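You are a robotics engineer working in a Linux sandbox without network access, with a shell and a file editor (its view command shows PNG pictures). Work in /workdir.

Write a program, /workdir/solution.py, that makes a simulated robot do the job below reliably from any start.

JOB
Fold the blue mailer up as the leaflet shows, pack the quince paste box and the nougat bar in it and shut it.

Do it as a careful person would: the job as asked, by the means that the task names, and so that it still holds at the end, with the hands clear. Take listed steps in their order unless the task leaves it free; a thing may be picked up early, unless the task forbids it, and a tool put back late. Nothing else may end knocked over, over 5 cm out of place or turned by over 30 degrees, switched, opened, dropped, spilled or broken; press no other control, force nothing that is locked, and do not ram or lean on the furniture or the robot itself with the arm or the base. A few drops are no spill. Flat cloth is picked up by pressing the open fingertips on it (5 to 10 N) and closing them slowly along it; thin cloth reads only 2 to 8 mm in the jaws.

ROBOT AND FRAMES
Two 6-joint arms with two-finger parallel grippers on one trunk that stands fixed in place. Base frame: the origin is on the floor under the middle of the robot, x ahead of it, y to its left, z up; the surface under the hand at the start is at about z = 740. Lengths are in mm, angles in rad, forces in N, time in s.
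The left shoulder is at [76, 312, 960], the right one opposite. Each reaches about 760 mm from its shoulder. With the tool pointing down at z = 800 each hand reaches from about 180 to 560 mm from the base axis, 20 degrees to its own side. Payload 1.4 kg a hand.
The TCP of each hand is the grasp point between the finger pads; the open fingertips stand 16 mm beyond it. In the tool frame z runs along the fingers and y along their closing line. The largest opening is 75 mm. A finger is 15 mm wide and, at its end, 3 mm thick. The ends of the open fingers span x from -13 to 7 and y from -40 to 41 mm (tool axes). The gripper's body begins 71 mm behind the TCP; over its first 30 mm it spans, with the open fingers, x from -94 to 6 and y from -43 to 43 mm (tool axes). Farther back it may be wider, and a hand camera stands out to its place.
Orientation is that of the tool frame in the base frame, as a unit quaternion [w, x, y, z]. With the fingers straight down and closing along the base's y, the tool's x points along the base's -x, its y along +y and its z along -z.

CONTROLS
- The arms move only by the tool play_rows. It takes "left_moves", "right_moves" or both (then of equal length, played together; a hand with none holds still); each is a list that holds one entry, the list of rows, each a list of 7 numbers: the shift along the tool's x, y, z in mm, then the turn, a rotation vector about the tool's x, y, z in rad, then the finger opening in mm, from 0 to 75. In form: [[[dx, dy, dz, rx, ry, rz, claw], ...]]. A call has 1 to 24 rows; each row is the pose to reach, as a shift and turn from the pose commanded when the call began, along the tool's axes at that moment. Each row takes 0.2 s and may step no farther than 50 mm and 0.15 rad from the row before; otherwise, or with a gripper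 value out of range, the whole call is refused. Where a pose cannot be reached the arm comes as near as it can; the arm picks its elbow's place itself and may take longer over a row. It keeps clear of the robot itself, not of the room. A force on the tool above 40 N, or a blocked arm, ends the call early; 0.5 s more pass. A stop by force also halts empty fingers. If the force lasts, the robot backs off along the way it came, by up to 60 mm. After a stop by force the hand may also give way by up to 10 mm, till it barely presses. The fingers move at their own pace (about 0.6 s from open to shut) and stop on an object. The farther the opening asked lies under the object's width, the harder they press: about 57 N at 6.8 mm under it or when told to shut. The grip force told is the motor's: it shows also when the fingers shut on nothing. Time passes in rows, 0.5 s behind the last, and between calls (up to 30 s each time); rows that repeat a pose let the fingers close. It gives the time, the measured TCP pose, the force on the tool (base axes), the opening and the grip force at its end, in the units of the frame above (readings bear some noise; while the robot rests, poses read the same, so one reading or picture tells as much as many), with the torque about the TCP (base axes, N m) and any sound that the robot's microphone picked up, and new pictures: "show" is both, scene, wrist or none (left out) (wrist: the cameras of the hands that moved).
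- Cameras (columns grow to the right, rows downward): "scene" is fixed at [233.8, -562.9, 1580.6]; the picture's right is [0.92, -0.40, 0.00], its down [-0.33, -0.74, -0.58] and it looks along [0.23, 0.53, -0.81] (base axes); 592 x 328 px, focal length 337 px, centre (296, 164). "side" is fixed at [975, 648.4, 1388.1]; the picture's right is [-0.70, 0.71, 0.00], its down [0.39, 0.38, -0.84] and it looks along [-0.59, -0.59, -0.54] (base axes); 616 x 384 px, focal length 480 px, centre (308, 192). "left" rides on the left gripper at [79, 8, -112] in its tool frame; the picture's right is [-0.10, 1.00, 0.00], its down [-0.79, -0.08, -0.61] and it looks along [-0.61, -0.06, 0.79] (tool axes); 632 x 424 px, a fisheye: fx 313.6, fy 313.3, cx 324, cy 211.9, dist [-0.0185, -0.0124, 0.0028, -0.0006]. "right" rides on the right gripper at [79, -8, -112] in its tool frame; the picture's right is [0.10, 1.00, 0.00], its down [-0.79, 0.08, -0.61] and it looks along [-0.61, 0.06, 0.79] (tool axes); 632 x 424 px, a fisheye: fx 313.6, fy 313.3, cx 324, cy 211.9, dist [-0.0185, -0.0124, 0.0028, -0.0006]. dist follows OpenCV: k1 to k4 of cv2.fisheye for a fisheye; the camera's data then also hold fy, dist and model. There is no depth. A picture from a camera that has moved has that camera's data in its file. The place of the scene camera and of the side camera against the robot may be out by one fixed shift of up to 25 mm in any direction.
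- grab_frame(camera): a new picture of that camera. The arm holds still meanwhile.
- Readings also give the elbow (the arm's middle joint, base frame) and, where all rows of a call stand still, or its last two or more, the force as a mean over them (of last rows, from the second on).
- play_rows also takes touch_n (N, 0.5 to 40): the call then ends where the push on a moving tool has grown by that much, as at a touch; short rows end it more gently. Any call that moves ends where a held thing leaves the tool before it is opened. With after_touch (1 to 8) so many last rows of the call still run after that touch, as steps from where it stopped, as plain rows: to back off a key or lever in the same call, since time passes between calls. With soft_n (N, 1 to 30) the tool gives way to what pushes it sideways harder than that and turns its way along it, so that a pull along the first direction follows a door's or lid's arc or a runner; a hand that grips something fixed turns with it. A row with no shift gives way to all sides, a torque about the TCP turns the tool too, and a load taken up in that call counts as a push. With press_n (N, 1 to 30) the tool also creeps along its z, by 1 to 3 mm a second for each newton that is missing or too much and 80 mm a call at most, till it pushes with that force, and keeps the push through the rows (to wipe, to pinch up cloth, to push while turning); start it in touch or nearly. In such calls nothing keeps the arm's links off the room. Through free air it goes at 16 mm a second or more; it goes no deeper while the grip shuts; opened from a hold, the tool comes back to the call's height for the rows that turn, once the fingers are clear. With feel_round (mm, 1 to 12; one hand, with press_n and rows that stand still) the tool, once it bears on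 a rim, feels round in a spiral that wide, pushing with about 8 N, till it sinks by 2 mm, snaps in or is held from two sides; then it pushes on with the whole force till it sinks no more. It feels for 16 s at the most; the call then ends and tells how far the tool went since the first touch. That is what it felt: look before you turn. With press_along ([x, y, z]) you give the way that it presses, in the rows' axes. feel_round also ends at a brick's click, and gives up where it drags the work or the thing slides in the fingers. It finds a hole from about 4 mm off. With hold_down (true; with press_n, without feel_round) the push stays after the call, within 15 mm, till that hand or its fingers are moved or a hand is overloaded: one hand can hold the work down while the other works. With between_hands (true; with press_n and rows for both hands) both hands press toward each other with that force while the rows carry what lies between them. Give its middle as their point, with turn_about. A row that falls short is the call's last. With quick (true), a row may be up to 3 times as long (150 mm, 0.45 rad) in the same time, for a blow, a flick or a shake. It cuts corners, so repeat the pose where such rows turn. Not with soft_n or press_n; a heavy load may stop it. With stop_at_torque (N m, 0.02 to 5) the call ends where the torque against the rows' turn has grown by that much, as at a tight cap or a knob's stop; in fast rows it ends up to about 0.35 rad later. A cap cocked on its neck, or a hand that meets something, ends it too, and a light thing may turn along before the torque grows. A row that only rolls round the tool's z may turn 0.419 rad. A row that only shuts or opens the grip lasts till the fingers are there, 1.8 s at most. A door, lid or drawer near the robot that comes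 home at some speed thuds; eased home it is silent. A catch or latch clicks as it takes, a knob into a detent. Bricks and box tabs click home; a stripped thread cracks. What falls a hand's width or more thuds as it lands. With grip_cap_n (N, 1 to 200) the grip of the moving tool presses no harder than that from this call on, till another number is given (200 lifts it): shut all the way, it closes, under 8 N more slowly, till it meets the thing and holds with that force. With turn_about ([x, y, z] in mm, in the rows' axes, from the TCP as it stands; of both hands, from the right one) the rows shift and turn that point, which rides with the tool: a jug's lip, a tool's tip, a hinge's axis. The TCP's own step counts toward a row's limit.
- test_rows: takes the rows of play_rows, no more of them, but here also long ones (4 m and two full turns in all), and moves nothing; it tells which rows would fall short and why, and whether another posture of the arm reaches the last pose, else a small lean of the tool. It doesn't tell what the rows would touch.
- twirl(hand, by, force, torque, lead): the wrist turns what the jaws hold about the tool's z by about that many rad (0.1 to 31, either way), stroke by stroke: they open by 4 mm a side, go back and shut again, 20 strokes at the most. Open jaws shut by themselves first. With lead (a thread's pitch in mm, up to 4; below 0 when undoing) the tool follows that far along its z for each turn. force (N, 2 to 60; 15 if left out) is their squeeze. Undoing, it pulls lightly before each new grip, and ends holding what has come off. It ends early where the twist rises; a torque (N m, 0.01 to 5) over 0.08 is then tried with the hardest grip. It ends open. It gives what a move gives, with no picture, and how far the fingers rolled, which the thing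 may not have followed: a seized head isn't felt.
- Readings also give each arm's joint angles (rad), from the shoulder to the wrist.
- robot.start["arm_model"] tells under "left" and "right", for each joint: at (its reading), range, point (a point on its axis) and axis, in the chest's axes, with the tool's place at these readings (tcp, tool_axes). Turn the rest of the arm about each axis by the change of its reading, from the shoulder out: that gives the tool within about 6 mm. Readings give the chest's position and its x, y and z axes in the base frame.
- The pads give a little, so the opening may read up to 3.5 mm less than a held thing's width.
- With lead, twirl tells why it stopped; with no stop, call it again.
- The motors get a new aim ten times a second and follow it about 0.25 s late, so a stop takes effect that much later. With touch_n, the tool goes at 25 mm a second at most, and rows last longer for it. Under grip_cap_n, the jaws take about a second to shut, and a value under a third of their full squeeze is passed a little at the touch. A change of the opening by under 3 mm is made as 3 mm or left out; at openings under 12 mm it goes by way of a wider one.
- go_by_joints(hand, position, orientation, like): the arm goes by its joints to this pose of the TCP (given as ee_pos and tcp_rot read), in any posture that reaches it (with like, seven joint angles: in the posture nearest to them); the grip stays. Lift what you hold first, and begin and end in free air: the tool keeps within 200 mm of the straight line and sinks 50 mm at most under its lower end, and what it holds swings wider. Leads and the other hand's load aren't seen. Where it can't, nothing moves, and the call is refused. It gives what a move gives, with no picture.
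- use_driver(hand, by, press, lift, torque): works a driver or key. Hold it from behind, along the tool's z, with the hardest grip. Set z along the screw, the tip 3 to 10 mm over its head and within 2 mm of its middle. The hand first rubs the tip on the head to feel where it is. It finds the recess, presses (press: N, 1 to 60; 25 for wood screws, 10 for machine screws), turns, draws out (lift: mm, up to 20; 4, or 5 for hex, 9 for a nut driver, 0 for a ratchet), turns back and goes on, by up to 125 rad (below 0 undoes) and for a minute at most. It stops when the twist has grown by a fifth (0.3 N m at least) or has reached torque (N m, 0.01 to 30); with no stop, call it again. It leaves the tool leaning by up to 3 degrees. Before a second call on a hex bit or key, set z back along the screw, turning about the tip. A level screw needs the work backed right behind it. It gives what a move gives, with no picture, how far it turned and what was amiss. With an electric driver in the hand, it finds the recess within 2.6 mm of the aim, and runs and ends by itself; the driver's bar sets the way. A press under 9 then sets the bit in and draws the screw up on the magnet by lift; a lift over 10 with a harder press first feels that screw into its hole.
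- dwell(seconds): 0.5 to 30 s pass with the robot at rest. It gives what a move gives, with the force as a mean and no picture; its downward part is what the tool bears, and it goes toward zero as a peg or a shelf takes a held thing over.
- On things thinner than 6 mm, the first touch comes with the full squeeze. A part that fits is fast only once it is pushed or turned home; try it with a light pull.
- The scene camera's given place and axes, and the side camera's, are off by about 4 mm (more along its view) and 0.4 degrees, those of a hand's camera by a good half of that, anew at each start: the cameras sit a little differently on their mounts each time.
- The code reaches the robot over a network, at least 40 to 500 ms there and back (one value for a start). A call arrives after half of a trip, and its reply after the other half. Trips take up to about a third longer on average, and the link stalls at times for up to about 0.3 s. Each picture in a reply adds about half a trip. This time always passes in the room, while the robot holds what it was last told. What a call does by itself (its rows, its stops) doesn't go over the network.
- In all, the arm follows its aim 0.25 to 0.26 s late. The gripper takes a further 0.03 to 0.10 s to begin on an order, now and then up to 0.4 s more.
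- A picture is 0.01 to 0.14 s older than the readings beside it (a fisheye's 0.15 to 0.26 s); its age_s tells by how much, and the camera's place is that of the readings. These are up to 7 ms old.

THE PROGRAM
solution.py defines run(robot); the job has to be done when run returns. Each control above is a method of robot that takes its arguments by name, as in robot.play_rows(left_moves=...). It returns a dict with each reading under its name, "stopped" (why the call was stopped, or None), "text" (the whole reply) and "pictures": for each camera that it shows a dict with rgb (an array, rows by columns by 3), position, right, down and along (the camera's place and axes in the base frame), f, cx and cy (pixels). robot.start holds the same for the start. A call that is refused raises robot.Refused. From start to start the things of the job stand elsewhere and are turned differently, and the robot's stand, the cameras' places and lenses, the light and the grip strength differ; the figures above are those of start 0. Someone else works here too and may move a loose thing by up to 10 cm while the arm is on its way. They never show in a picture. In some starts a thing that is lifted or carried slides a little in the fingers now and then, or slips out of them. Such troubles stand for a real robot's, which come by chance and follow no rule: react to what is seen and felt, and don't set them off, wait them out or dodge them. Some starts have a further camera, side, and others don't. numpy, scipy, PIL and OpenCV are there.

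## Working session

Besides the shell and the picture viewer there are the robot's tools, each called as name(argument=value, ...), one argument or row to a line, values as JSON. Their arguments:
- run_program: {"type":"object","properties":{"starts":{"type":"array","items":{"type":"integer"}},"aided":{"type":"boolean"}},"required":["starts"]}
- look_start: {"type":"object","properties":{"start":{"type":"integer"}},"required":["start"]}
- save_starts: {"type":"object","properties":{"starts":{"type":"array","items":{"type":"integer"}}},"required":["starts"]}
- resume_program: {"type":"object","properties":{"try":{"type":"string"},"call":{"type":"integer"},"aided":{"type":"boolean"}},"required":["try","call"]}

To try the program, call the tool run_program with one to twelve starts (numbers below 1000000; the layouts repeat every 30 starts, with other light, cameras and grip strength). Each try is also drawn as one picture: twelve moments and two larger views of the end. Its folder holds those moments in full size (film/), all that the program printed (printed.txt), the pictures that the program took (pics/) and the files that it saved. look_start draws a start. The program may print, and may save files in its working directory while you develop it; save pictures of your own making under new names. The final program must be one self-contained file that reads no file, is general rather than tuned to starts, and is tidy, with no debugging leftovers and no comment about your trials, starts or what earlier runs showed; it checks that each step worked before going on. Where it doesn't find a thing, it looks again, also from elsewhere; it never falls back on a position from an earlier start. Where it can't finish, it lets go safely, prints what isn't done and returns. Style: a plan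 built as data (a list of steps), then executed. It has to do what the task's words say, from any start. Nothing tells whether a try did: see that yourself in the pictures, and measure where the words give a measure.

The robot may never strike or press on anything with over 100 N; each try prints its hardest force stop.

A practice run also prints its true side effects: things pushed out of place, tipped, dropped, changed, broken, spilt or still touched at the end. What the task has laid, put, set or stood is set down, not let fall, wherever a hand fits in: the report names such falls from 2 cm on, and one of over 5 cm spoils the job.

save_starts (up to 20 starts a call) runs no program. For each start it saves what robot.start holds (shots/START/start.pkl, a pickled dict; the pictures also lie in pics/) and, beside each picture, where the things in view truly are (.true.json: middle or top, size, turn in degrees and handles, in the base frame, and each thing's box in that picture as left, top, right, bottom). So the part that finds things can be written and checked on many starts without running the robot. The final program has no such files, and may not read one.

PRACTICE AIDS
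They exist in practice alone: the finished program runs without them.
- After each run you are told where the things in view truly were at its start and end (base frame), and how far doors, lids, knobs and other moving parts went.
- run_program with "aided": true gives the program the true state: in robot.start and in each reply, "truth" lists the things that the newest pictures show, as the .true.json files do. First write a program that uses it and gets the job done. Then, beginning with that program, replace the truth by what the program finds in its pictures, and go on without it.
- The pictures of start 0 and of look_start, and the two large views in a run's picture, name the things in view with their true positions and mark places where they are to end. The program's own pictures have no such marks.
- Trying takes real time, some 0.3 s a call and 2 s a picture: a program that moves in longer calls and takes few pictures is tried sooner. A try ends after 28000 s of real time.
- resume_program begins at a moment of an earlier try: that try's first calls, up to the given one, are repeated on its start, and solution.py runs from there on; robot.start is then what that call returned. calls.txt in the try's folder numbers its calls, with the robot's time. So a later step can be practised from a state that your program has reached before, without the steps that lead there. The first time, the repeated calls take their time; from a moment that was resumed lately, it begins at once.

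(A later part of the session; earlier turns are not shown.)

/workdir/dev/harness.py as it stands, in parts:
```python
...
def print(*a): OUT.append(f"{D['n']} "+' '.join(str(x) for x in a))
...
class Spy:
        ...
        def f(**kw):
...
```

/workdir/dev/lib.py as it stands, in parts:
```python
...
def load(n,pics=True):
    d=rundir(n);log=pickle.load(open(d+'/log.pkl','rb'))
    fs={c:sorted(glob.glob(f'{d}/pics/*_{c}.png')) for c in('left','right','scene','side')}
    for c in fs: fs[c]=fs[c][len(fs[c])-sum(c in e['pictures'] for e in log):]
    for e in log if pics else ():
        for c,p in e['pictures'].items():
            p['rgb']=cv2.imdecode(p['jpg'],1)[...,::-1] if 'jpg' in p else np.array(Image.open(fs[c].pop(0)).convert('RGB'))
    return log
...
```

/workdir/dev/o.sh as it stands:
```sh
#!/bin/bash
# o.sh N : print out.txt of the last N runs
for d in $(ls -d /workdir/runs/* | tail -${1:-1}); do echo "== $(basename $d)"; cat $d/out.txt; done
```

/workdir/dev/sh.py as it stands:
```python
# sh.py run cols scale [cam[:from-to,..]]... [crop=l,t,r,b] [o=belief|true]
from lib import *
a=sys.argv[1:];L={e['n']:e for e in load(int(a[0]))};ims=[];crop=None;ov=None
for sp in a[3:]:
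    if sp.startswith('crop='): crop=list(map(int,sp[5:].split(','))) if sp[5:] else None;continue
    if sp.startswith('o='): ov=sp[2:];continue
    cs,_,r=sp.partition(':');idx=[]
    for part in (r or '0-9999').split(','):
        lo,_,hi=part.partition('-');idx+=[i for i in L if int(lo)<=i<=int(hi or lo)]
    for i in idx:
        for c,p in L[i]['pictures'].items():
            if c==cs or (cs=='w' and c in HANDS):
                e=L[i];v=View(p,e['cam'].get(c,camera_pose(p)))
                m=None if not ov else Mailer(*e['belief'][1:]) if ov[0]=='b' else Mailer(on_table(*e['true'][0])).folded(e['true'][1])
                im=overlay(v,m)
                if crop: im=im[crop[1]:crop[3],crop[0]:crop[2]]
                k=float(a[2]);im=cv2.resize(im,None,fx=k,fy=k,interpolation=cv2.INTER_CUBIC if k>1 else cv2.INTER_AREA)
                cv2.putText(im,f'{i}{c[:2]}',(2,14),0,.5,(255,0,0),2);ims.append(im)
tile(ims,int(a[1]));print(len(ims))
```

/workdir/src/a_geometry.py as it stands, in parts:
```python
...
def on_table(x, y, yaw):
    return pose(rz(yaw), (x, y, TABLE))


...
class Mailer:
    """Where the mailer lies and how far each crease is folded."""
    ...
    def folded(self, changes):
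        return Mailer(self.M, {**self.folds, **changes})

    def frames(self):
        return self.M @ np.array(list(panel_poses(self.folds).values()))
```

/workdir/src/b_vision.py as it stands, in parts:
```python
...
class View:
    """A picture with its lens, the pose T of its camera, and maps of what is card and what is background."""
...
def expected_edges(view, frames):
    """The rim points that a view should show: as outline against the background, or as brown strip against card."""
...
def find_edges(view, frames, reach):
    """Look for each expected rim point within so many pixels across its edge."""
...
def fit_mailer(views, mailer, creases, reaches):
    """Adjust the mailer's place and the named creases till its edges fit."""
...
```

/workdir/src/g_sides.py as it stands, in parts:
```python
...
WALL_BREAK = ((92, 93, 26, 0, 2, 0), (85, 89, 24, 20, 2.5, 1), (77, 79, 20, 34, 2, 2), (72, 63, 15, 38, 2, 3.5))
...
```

```bash
cd /workdir/dev && ./o.sh 1
```

```text
== 058_start12
561 l(61,-59,36) e(2,0,-1) F(1,-1,3) o2 | (405,2,-90) 
569    look err (-0.2,1.9,0.3) lfe95/92 | 
573 r(57,-59,37) e(-1,2,0) F(0,0,0) o2 |  
574 r(56,-58,38) e(-2,3,2) F(-1,-1,2) o2 |  
577    look err (1.8,1.2,0.2) rfe101/90 | 
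578 r(59,-59,42) e(4,10,2) F(-1,1,-1) o2 | (415,-5,-90) rO3 tilt3
579 l(265,-27,65) e(2,-6,-5) F(0,0,1) o0 |   tilt4
580 l(216,-22,6) e(-1,-2,0) F(1,0,-1) o0 |   tilt4
581 r(55,-60,37) e(0,9,1) F(6,0,9) o2 | (415,-2,-90) lI3 lT3 lO6 rO1
582 l(104,-17,95) e(-3,0,1) F(2,-1,0) o0 |  lO85
583 l(96,-17,93) e(-3,0,0) F(2,-2,1) o0 |  lT6 lO90
584 l(101,-16,88) e(0,1,2) F(4,-1,3) o20 |  lI10 lT13
585 l(93,-16,77) e(-7,1,3) F(2,-1,3) o34 |  lT44
586 l(89,-15,63) e(-8,1,4) F(0,-3,6) o38 |  lI18 lT75
587 l(81,-14,53) e(-11,3,4) F(2,-2,5) o38 |  lI33 lT82
588 l(82,-13,43) e(-8,4,3) F(1,-1,4) o35 |  lI48 lT85
589 l(83,-14,31) e(-7,3,1) F(0,0,2) o35 |  lI59 lT88
590 l(88,-15,17) e(-1,1,0) F(-1,1,3) o35 |  lI69 lT91 lbe90
591 l(96,-14,17) e(-4,3,-1) F(-3,2,-2) o8 |  lI110 lT70 lfe90
592 l(94,-15,17) e(-2,-1,0) F(0,0,3) o9 |  
593 l(92,-15,18) e(-1,0,1) F(-1,1,12) o9 |  
594 l(92,-16,18) e(0,-1,0) F(0,1,19) o9 |  lI108 lT73
595   ! heard click, click
595 l(93,-17,17) e(1,-1,-1) F(-2,0,23) o9 |  lI100 lT81 B86
603    look err (0.5,2.0,0.3) rfe98/90 | 
603 [13] fold_side   
614 l(93,-7,25) e(0,-1,-2) F(0,2,0) o9 | (405,2,-90) 
618 l(93,-6,25) e(2,-1,-2) F(-1,3,5) o9 |  
621    look err (3.5,-0.3,-0.4) | 
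622 l(97,-6,25) e(6,-3,-3) F(-1,0,-1) o9 | (403,5,-90)  tilt3
623 r(262,-2,64) e(3,-1,-5) F(-1,-1,0) o0 |   tilt3
624 r(214,-4,5) e(1,-1,-2) F(3,1,-1) o0 |   tilt3
625 l(92,-7,24) e(3,-1,-3) F(2,-4,11) o9 |  rI3 rT3 rO6
626 r(101,-5,96) e(-4,-1,2) F(1,-1,1) o0 |  rT5 rO87
627 r(94,-6,92) e(-3,-2,-1) F(3,-2,2) o0 |  rI6 rT8 rO90
628 r(96,-4,90) e(-3,0,5) F(4,-2,3) o20 |  rI12 rT19
629 r(89,-4,78) e(-9,0,4) F(1,-1,3) o34 |  rT47
630 r(90,-4,57) e(-5,0,-2) F(1,-2,3) o38 |  rT94 rO86
631 r(83,-3,52) e(-7,1,4) F(2,-1,6) o38 |  rI26 rT90
632 r(82,-2,41) e(-6,2,2) F(2,-1,5) o35 |  rI35 rT99 rO88
633 r(82,-2,30) e(-5,2,1) F(-1,0,3) o35 |  rI48 rfe89
634 r(86,-1,17) e(-2,2,1) F(-1,1,3) o35 |  rI57
635 r(96,-1,17) e(-2,4,-1) F(-3,2,-1) o9 | (406,6,-90) rI106 rT74
636 r(95,-1,18) e(-1,0,1) F(-1,2,6) o9 |  
637 r(93,0,20) e(-2,1,2) F(0,0,16) o9 |  
638   ! heard click, click
638 r(93,0,21) e(0,0,1) F(0,0,19) o9 |  rI100 rT80
639 r(94,-1,16) e(1,-2,-4) F(-1,0,1) o9 |  B88
646 fold the right wall up and lock it: the mailer is not seen as it should be
654 [14] fold_side   
662 r(44,-58,35) e(4,-1,-2) F(0,1,1) o2 |  
663 r(46,-58,34) e(6,-7,-2) F(-1,-2,2) o2 | (416,-6,-44) F90
669   ROOM 2 right (21,30,87,69,77,-116) (422,-161,883)
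677    quince err (-2,-1,2)
680    quince err (-1,-1,2)
695 l(6,2,91) e(-2,5,-3) F(1,-1,0) o64 | (420,-3,-44) 
697 0.7782961
699 l(235,143,262) e(2,2,2) F(-1,-1,-1) o0 |  L-1
700 [15] pack   
708 l(38,-59,36) e(0,0,0) F(-1,0,1) o2 |  
710 l(41,-59,34) e(2,-9,-2) F(-1,-2,4) o2 | (416,8,-136) 
716   ROOM 3 left (-22,30,88,69,103,115) (418,160,883)
724    nougat err (4,0,-1)
727    nougat err (4,0,-1)
744 0.6657863
747 [16] pack   
752 r(93,-60,67) e(-29,-2,31) F(5,0,12) o34 | (462,44,-139) rO90
753 r(95,-64,67) e(-40,-7,30) F(6,1,16) o34 | (472,52,-140) 
755 r(95,-53,66) e(-41,-1,29) F(4,3,23) o0 |  rI97 rT82
755 fold the left wing: the fingers do not have the front wall
763 [17] fold_wing FAILED  
763 t=1582 real=812
```

```bash
cd /workdir/dev
cat > lk.py <<'EOF'
# lk.py run from to : edge counts at true state for each pair of look pictures
from lib import *
a=sys.argv[1:];L={e['n']:e for e in load(int(a[0]))}
for n,e in L.items():
    if int(a[1])<=n<=int(a[2]) and 'left_opening' not in e and n+1 in L and 'left' in e['pictures'] and 'right' in L[n+1]['pictures'] and 'left_opening' not in L[n+1]:
        vs=[View(x['pictures'][c],x['cam'][c]) for x,c in((e,'left'),(L[n+1],'right'))]
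        m=fit_mailer(vs,Mailer(on_table(*L[n+1]['true'][0])).folded(L[n+1]['true'][1]),[],(4,3,2))
        print(n,[(len(expected_edges(v,m.frames())[0]),len(f.panel),len(f.missing)) for v in vs for f in [find_edges(v,m.frames(),3)]],end='; ')
EOF
python3 lk.py 58 560 770; python3 sh.py 58 3 .8 w:645-646,656-657,762-763 o=true
```

```text
568 [(287, 230, 3), (216, 193, 7)]; 576 [(289, 197, 0), (163, 77, 37)]; 602 [(271, 171, 1), (178, 107, 1)]; 611 [(319, 224, 35), (280, 205, 4)]; 616 [(201, 110, 34), (278, 187, 2)]; 620 [(201, 35, 106), (279, 188, 3)]; 645 [(208, 114, 45), (260, 165, 3)]; 653 [(256, 194, 3), (257, 183, 18)]; 657 [(259, 195, 3), (176, 107, 16)]; 665 [(230, 167, 12), (152, 90, 0)]; 673 [(232, 185, 6), (313, 265, 5)]; 703 [(180, 104, 29), (314, 213, 3)]; 712 [(146, 76, 2), (231, 169, 3)]; 720 [(313, 264, 3), (229, 181, 6)]; 750 [(313, 248, 3), (250, 167, 6)]; 762 [(334, 280, 5), (225, 163, 4)]; 5
```

View /workdir/dev/m.png

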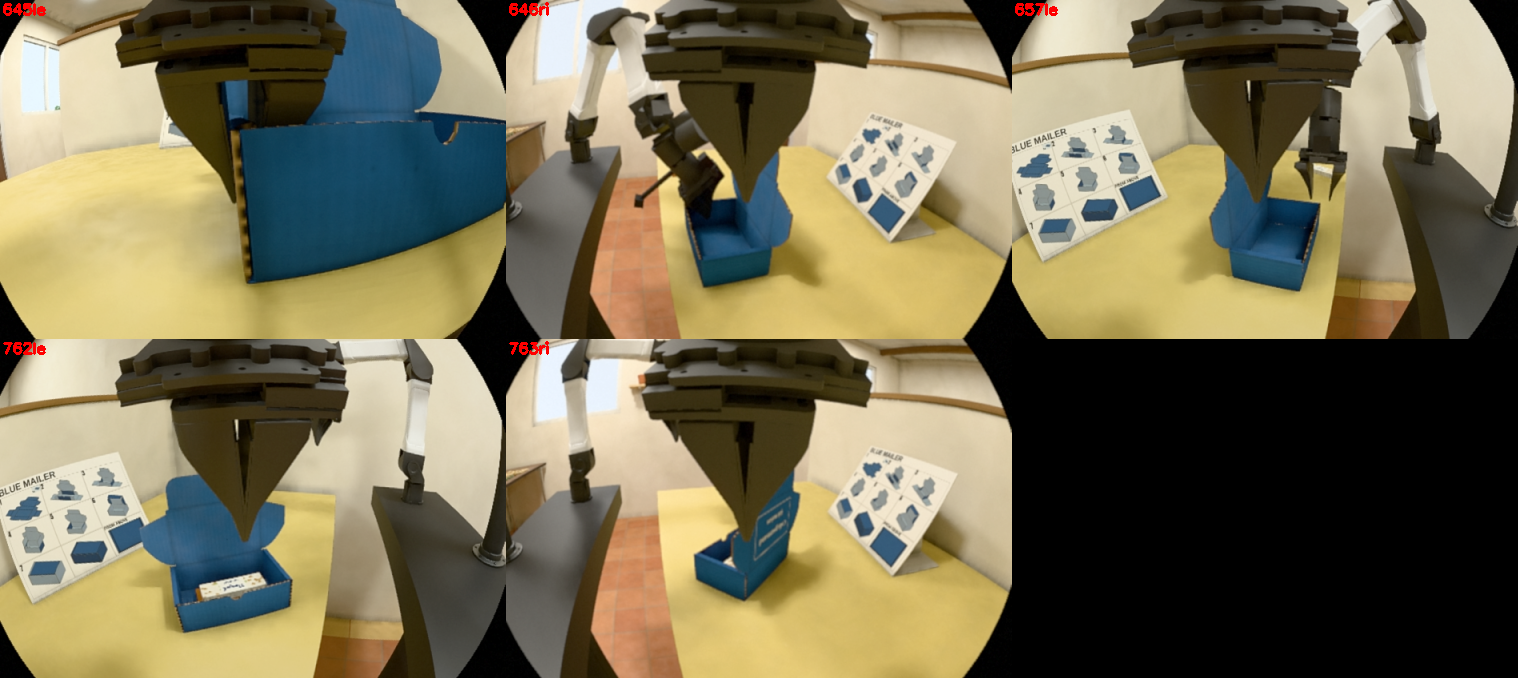

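```bash
cd /workdir && wc -l src/*.py
```

```text
  287 src/a_geometry.py
  269 src/b_vision.py
  199 src/c_motion.py
  133 src/d_job.py
  158 src/e_prepare.py
  221 src/f_walls.py
  107 src/g_sides.py
  135 src/h_close.py
   69 src/z_plan.py
 1578 total
```

```bash
cd /workdir && cat src/a_geometry.py src/c_motion.py
```

```text
"""Fold the blue mailer, pack the quince paste box and the nougat bar in it, and shut it.

Lengths are in mm and forces in N. Joint angles are in rad, all other angles in degrees.
The mailer's frame lies under the middle of its base: x toward its right wall, y toward its lid, z up.
"""
import re
from dataclasses import dataclass, field
from itertools import product

import cv2
import numpy as np
from scipy.optimize import least_squares
from scipy.spatial.transform import Rotation

TABLE = 740.0
HANDS = ('left', 'right')
OTHER = {'left': 'right', 'right': 'left'}
SIGN = {'left': -1.0, 'right': 1.0}


class Trouble(Exception):
    """A step did not go as it should."""


# ---------------------------------------------------------------- frames

def cos(degrees):
    return np.cos(np.radians(degrees))


def sin(degrees):
    return np.sin(np.radians(degrees))


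def rx(a):
    c, s = cos(a), sin(a)
    return np.array([[1, 0, 0], [0, c, -s], [0, s, c]])


def ry(a):
    c, s = cos(a), sin(a)
    return np.array([[c, 0, s], [0, 1, 0], [-s, 0, c]])


def rz(a):
    c, s = cos(a), sin(a)
    return np.array([[c, -s, 0], [s, c, 0], [0, 0, 1]])


def turn(vector):
    return cv2.Rodrigues(np.asarray(vector, float))[0]


def pose(R=None, p=(0, 0, 0)):
    T = np.eye(4)
    if R is not None:
        T[:3, :3] = R
    T[:3, 3] = p
    return T


def inv(T):
    return pose(T[:3, :3].T, -T[:3, :3].T @ T[:3, 3])


def apply(T, points):
    return np.asarray(points, float) @ T[:3, :3].T + T[:3, 3]


def twist(T):
    """A pose as its shift and its rotation vector."""
    return np.r_[T[:3, 3], Rotation.from_matrix(T[:3, :3]).as_rotvec()]


def untwist(x):
    return pose(turn(x[3:]), x[:3])


def between(A, B, share):
    return A @ untwist(share * twist(inv(A) @ B))


def gap(A, B):
    """The distance and the angle between two poses."""
    x = twist(inv(A) @ B)
    return np.linalg.norm(x[:3]), np.degrees(np.linalg.norm(x[3:]))


def raised(T, z):
    return pose(None, (0, 0, z)) @ T


def drawn_back(T, distance):
    return T @ pose(None, (0, 0, -distance))


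def on_table(x, y, yaw):
    return pose(rz(yaw), (x, y, TABLE))


def spot(T):
    """The x, y and yaw of a pose on the table."""
    return np.array([T[0, 3], T[1, 3], np.degrees(np.arctan2(T[1, 0], T[0, 0]))])


def wrapped(angle):
    return (angle + 180) % 360 - 180


# ---------------------------------------------------------------- the arms

LIMITS = np.array([[-2.55, 2.55], [-1.535, 2.059], [0.035, 3.054], [-1.535, 1.535], [0.035, 3.106], [-2.059, 2.059]])
UPPER_ARM, FOREARM, WRIST, TOOL = 264.0, np.array([245.0, 0.0, 60.0]), 74.0, np.array([44.0, 0.0, 166.3])
STIFFNESS = np.array([80.0, 80.0, 80.0, 10.0, 10.0, 10.0])
FRICTION = np.radians([0.33, 1.25, 0.8, 0.72, 0.6, 0.58])
BACKLASH = np.radians([0.125, 0.04, 0.01, 0.02, 0.075, 0.045])
FLEX = np.radians([0.0, 0.075, 0.05, 0.4, 0.85, 0.4])
LINK_WEIGHTS = 9.81 * np.array([1.5, 1.0, 0.45, 0.4, 0.7])
TIP, TIP_CORNER = (1.0, 0.0, 15.5), (7.0, 0.0, 15.5)
CAMERA_CORNERS = list(product((62, 100), (-25, 25), (-140, -98)))
BODY_CORNERS = list(product((-94, 6), (-43, 43), (-101, -71)))
BALL = np.vstack([np.eye(3), -np.eye(3)])
TRUNK = ((-80, -400, 800), (160, 400, 860))


def foot(hand):
    return np.array([60.0, -300.0 * SIGN[hand], 960.0])


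def joints_of(hand, reading):
    """The six joint angles, in the right arm's sense for either arm."""
    q = np.array(reading, float)[[0, 1, 3, 4, 5, 6]]
    if hand == 'left':
        q[0], q[4], q[5] = -q[0], np.pi - q[4], -q[5]
    return q


def chain(hand, q):
    """Points on the six joint axes, the axes, and the pose of the tool."""
    a = np.degrees(q)
    R0 = rz(a[0])
    R1 = R0 @ ry(a[1])
    R2 = R1 @ ry(a[2] - 90)
    R3 = R2 @ ry(a[3])
    R4 = R3 @ rz(90 - a[4])
    R = R4 @ rx(a[5]) @ ry(90)
    points = np.cumsum([foot(hand), R0[:, 0] * 20, R1[:, 2] * UPPER_ARM, R2 @ FOREARM, R3[:, 0] * WRIST, [0, 0, 0]], 0)
    axes = np.array([R0[:, 2], R0[:, 1], R0[:, 1], R0[:, 1], -R3[:, 2], R4[:, 0]])
    return points, axes, pose(R, points[5] + R @ TOOL)


def fk(hand, q):
    return chain(hand, q)[2]


def ik(hand, T):
    """Elbow-up joint angles for a tool pose, and the margin in degrees to the nearest limit."""
    R = T[:3, :3]
    w = T[:3, 3] - R @ TOOL - foot(hand)
    q0 = np.arctan2(w[1], w[0])
    A = rz(-np.degrees(q0)) @ R @ ry(-90)
    swing, pitch, roll = np.arcsin(np.clip(A[1, 0], -1, 1)), np.arctan2(-A[2, 0], A[0, 0]), np.arctan2(-A[1, 2], A[1, 1])
    r, z = np.hypot(w[0], w[1]) - 20 - WRIST * np.cos(pitch), w[2] + WRIST * np.sin(pitch)
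    fore = np.linalg.norm(FOREARM)
    c = (r * r + z * z - UPPER_ARM ** 2 - fore ** 2) / (2 * UPPER_ARM * fore)
    bend = np.arccos(np.clip(c, -1, 1))
    q1 = np.arctan2(r, z) - np.arctan2(fore * np.sin(bend), UPPER_ARM + fore * np.cos(bend))
    q2 = bend + np.arctan2(FOREARM[2], FOREARM[0])
    q = np.array([q0, q1, q2, pitch - q1 - q2 + np.pi / 2, np.pi / 2 - swing, roll])
    return q, np.degrees(min((q - LIMITS[:, 0]).min(), (LIMITS[:, 1] - q).min(), bend - 0.1 if c < 1 else 0.9 - c))


def push_torques(hand, q, force):
    """The joint torques in N m that make the fingertips push with a force."""
    points, axes, T = chain(hand, q)
    return np.cross(axes, apply(T, TIP) - points) @ force / 1000


def sag(hand, q):
    """How far the arm's weight bends the joints beyond their readings."""
    points, axes, T = chain(hand, q)
    centres = np.vstack([(points[1:4] + points[2:5]) / 2, apply(T, [[-44, 0, -140], [-30, 0, -90]])])
    levers = np.array([LINK_WEIGHTS[max(j - 1, 0):] @ (centres[max(j - 1, 0):] - points[j]) for j in range(6)])
    return FLEX * np.cross(levers, axes)[:, 2] / 1000


def true_pose(hand, q, error):
    """The tool's pose under an arm's errors: its joint zeros (6) and the twist of its foot (6)."""
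    stand = pose(None, foot(hand))
    return stand @ untwist(error[6:12]) @ inv(stand) @ fk(hand, q + error[:6])


def room(hand, T):
    """How freely an arm takes a pose: the least of its joint margin and its gaps to table, trunk and itself."""
    q, margin = ik(hand, T)
    joints, axes, _ = chain(hand, q)
    camera = apply(T, CAMERA_CORNERS)
    points = np.vstack([camera, apply(T, BODY_CORNERS), joints[4] - 88 * axes[4] + 36 * BALL, joints[3] + 45 * BALL])
    trunk = np.linalg.norm(points - np.clip(points, *TRUNK), axis=1).min()
    forearm = np.linalg.norm(camera[:, None] - np.linspace(joints[2], joints[3], 9), axis=2).min() - 33
    return min(margin, (points[:, 2].min() - TABLE) / 1.2, trunk / 1.5, forearm / 1.5)


class Side:
    """A frame on the table as one hand works in it: mirrored for the left hand, so +x is the hand's own side."""

    def __init__(self, hand, M):
        self.M, self.sign = M, SIGN[hand]

    def _at(self, heading, R, point, tip):
        R = self.M[:3, :3] @ rz(90 + self.sign * (heading - 90)) @ R
        return pose(R, self.M[:3, 3] + self.vector(*point) - R @ np.multiply(tip, [1, self.sign, 1]))

    def vector(self, x, y, z):
        return self.M[:3, :3] @ [self.sign * x, y, z]

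    def upright(self, point, heading, pitch=0, lean=0, tip=TIP):
        """Fingers down, the gripper's body toward heading; it pitches back toward its camera and leans to its right."""
        return self._at(heading, rx(self.sign * lean) @ ry(180 - pitch), point, tip)

    def slanted(self, point, toward, tilt, roll=0, tip=TIP):
        """The hand tilts toward a direction and rolls about its fingers; at no roll its camera is below."""
        return self._at(toward + 180, ry(180 - tilt) @ rz(self.sign * roll), point, tip)

    def tip_of(self, T, tip=TIP):
        return apply(inv(self.M) @ T, np.multiply(tip, [1, self.sign, 1])) * [self.sign, 1, 1]


# ---------------------------------------------------------------- the blank

CARD = 3.0


def blank_panels():
    """For each panel its parent, a point of its crease, the way it points and its outline, all when flat."""
    def whole(half):
        return half + [(-x, y) for x, y in reversed(half)]

    panels = {
        'base': (None, (0, 0), (0, 1), whole([(98.3, -59), (98.3, 59)])),
        'front': ('base', (0, -59), (0, -1),
                  whole([(0.1, -110.3), (7.9, -113.6), (11.2, -121.5), (95, -121.5), (95, -59)])),
        'back': ('base', (0, 59), (0, 1), whole([(95, 59), (95, 122)])),
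        'lid': ('back', (0, 122), (0, 1), whole([(87, 122), (87, 236.4)])),
        'flap': ('lid', (0, 236.4), (0, 1), whole([(81.3, 236.4), (81.3, 273), (78.6, 283), (71, 290.4), (61, 293)])),
    }
    ear = [(95, 62), (146, 62.5), (148.2, 66), (148.2, 104), (124, 117.7), (95, 119.7)]
    wing = [(87, 123.5), (100, 128.3), (110, 134.8), (119, 143.6), (128, 154.5), (139.8, 173.7), (139.8, 212), (87, 229)]
    for side, sign in SIGN.items():
        for name, parent, outline in (
                ('front ear', 'front', [(x, -y) for x, y in reversed(ear)]),
                ('back ear', 'back', ear),
                ('outer wall', 'base', [(98.3, -60.4), (161.3, -60.4), (161.3, 60.4), (98.3, 60.4)]),
                ('wall top', f'{side} outer wall', [(161.3, -56.1), (168.2, -55.8), (168.2, 55.8), (161.3, 56.1)]),
                ('inner wall', f'{side} wall top', [(168.2, -55.8), (228.6, -53.5), (228.6, 53.5), (168.2, 55.8)]),
                ('wing', 'lid', wing)):
            outline = [(sign * x, y) for x, y in outline][::int(sign)]
            panels[f'{side} {name}'] = (parent, (outline[0][0], 0), (sign, 0), outline)
    return panels


PANELS = blank_panels()


def panel_poses(folds):
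    """For each panel the motion that takes it from the flat blank to its place."""
    poses = {}
    for name, (parent, point, way, _) in PANELS.items():
        R = turn(np.array([way[1], -way[0], 0.0]) * np.radians(folds.get(name, 0.0)))
        pivot = np.array([*point, CARD / 2])
        poses[name] = poses.get(parent, np.eye(4)) @ pose(R, pivot - R @ pivot)
    return poses


@dataclass
class Mailer:
    """Where the mailer lies and how far each crease is folded."""
    M: np.ndarray
    folds: dict = field(default_factory=lambda: dict.fromkeys(PANELS, 0.0))

    def folded(self, changes):
        return Mailer(self.M, {**self.folds, **changes})

    def frames(self):
        return self.M @ np.array(list(panel_poses(self.folds).values()))


# ---------------------------------------------------------------- moving

OPEN, FULL_GRIP = 75.0, 200.0
FREE = np.zeros(3)


@dataclass
class Way:
    """A waypoint: tool pose, finger opening, push, mm a row, least number of rows. What is left out stays as it is."""
    T: np.ndarray = None
    opening: float = None
    push: np.ndarray = None
    pace: float = None
    rows: int = 1


def down(newtons):
    return np.array([0.0, 0.0, -newtons])


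class Arm:
    """One arm: its readings, its calibration, and the commands that bring its soft joints to a true pose and push."""

    def __init__(self, hand, reply):
        self.hand, self.error, self.mount = hand, np.zeros(18), None
        self.command, self.push, self.adrift = None, FREE, False
        self.lead, self.bias = np.zeros(6), np.zeros(6)
        self.read(reply)
        self.goal, self.grip = self.T, min(self.opening, OPEN)

    def read(self, reply):
        w, x, y, z = reply[f'{self.hand}_tcp_rot']
        self.reading = pose(Rotation.from_quat([x, y, z, w]).as_matrix(), reply[f'{self.hand}_ee_pos'])
        self.opening = reply[f'{self.hand}_opening']
        if self.command is None:
            self.command = self.reading
        q = joints_of(self.hand, reply[f'{self.hand}_joint angles'])
        drive = np.clip(2 * (ik(self.hand, self.command)[0] - q) / FRICTION, -1, 1)
        self.q = q + sag(self.hand, q) - BACKLASH * drive - FLEX * push_torques(self.hand, q, self.push)

    @property
    def T(self):
        return true_pose(self.hand, self.q, self.error)

    def camera(self, q, error):
        return true_pose(self.hand, q, error) @ self.mount @ untwist(error[12:])

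    def joints_for(self, T):
        stand = pose(None, foot(self.hand))
        return ik(self.hand, stand @ inv(untwist(self.error[6:12])) @ inv(stand) @ T)[0] - self.error[:6]

    def command_for(self, T, push):
        """Take a pose as the next goal, and give the command that allows for sag, friction and the push."""
        q = self.joints_for(T)
        self.lead = np.clip(self.lead + (q - self.joints_for(self.goal)) / np.radians(0.15), -1, 1)
        self.goal, self.push = T, push
        q = q - sag(self.hand, q) + push_torques(self.hand, q, push) / STIFFNESS
        return fk(self.hand, np.clip(q + self.lead * (FRICTION + BACKLASH) + self.bias, *(LIMITS + [0.01, -0.01]).T))

    def catch_up(self, gain):
        """Add a share of what the joints now fall short by to the commands that follow."""
        self.bias = np.clip(self.bias + gain * (self.joints_for(self.goal) - self.q), -0.12, 0.12)

    def route(self, *poses):
        """Waypoints through free air: the tool goes straight while the wrist turns the way its joints allow."""
        ways, start = [], self.goal
        for T in poses:
            ends = zip(np.linspace(ik(self.hand, start)[0], ik(self.hand, T)[0], 7), np.linspace(start, T, 7))
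            ways += [Way(pose(fk(self.hand, q)[:3, :3], on[:3, 3]), pace=42) for q, on in list(ends)[1:-1]] + [Way(T)]
            start = T
        return ways

    def rows(self, ways):
        """Waypoints as single rows of pose, opening and push."""
        T, opening, push, pace, rows = self.goal, self.grip, self.push, 30.0, []
        for way in ways:
            way = way if isinstance(way, Way) else Way(way)
            start, start_push = T, push
            T, opening, push, pace = (old if new is None else new for old, new in
                                      zip((T, opening, push, pace), (way.T, way.opening, way.push, way.pace)))
            distance, angle = gap(start, T)
            count = int(np.ceil(max(way.rows, distance / pace,
                                    angle / min(6.5, pace) + np.linalg.norm(push - start_push) / 2.5)))
            rows += [(between(start, T, share), opening, start_push + share * (push - start_push))
                     for share in np.arange(1, count + 1) / count]
        return rows


class Rig:
    """The robot's arms, cameras and microphone."""

    def __init__(self, robot):
        self.robot, self.heard, self.at_rest = robot, '', True
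        self.arms = {hand: Arm(hand, robot.start) for hand in HANDS}

    def call(self, control, **arguments):
        try:
            reply = getattr(self.robot, control)(**arguments)
        except self.robot.Refused as refusal:
            raise Trouble(f'{control} was refused: {refusal}') from refusal
        if 'left_ee_pos' in reply:
            for arm in self.arms.values():
                arm.read(reply)
        self.at_rest = control == 'dwell' or (control == 'grab_frame' and self.at_rest)
        self.heard += str(reply.get('heard', ''))
        return reply

    def move(self, hand, *ways, squeeze=None):
        self.move_all({hand: ways}, squeeze)

    def follow(self, hand, ways, gain=0.7):
        """Go through waypoints against a resistance, making up at each for what the hand fell short at the last."""
        for way in ways:
            self.move(hand, way)
            self.arms[hand].catch_up(gain)

    def travel(self, hand, *poses, opening=None):
        self.move(hand, Way(opening=opening), *self.arms[hand].route(*poses), Way())

    def move_all(self, ways, squeeze=None):
        """Take each hand through its waypoints, all at the same time."""
        paths = {hand: self.arms[hand].rows(ways[hand]) for hand in ways}
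        last, steps = {hand: self.arms[hand].command for hand in paths}, []
        for index in range(max(map(len, paths.values()))):
            commands = {}
            for hand, path in paths.items():
                T, self.arms[hand].grip, push = path[min(index, len(path) - 1)]
                commands[hand] = self.arms[hand].command_for(T, push)
            count = 1 + int(max(np.max(np.divide(gap(last[hand], commands[hand]), (47, 8))) for hand in paths))
            steps += [{hand: (between(last[hand], commands[hand], share), self.arms[hand].grip) for hand in paths}
                      for share in np.arange(1, count + 1) / count]
            last = commands
        while steps:
            steps, squeeze = self.play(steps, squeeze), None

    def play(self, steps, squeeze):
        """Send one call's worth of steps, and give those that are left."""
        arguments = {} if squeeze is None else {'grip_cap_n': squeeze}
        for hand in steps[0]:
            origin = inv(self.arms[hand].command)
            arguments[f'{hand}_moves'] = [[[*twist(origin @ step[hand][0]).tolist(), float(step[hand][1])]
                                           for step in steps[:24]]]
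        reply = self.call('play_rows', **arguments)
        for hand, (command, _) in steps[:24][-1].items():
            self.arms[hand].command = command
        short = [reply[key] for key in reply if 'out of reach' in key]
        if not (short or reply['stopped']):
            return steps[24:]
        wanted = {hand: (arm.command, arm.grip) for hand, arm in self.arms.items()}
        for hand in HANDS if reply['stopped'] else steps[0]:
            self.arms[hand].command, self.arms[hand].adrift = self.arms[hand].reading, True
        if short or 'held thing' not in reply['stopped']:
            raise Trouble(f'the move ended early: {short or reply["stopped"]}')
        row = re.search(r'stopped in row (\d+)', reply['text'])
        rest = [{**wanted, **step} for step in steps[min(int(row.group(1)) if row else 24, len(steps)) - 1:]]
        return [{hand: (between(self.arms[hand].command, T, share), opening) for hand, (T, opening) in rest[0].items()}
                for share in (0.25, 0.5, 0.75)] + rest

    def resync(self, hand):
        """In free air, command the hand's goal anew in absolute terms."""
        arm = self.arms[hand]
        command = arm.command_for(arm.goal, FREE)
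        x, y, z, w = Rotation.from_matrix(command[:3, :3]).as_quat()
        self.call('go_by_joints', hand=hand, position=command[:3, 3].tolist(), orientation=[w, x, y, z])
        arm.command, arm.adrift = command, False

    def settle(self, hand):
        """In free air, work off what friction leaves between the hand and its goal."""
        arm = self.arms[hand]
        for _ in range(2):
            if np.linalg.norm(apply(arm.T, TIP) - apply(arm.goal, TIP)) < 0.8:
                return
            short = arm.joints_for(arm.goal) - arm.q
            back = (short * arm.lead < 0) & (abs(short) > np.radians(0.1))
            arm.lead = np.where(back, np.sign(short), arm.lead)
            arm.bias = np.where(back, -1, 1) * (arm.bias + short)
            self.move(hand, Way())

    def press(self, hand, push, squeeze=None):
        """Push from where the hand has got to, without straining toward its former goal."""
        arm = self.arms[hand]
        arm.goal, arm.lead, arm.bias = arm.T, np.zeros(6), np.zeros(6)
        self.move(hand, Way(push=push, rows=2), Way(), squeeze=squeeze)

    def wait(self, seconds):
        self.call('dwell', seconds=seconds)

    def view(self, camera):
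        if not self.at_rest:
            self.wait(0.5)
        picture = self.call('grab_frame', camera=camera)['pictures'][camera]
        if camera not in self.arms:
            return View(picture, camera_pose(picture))
        arm = self.arms[camera]
        if arm.mount is None:
            arm.mount = inv(arm.reading) @ camera_pose(picture)
        return View(picture, arm.camera(arm.q, arm.error))
```

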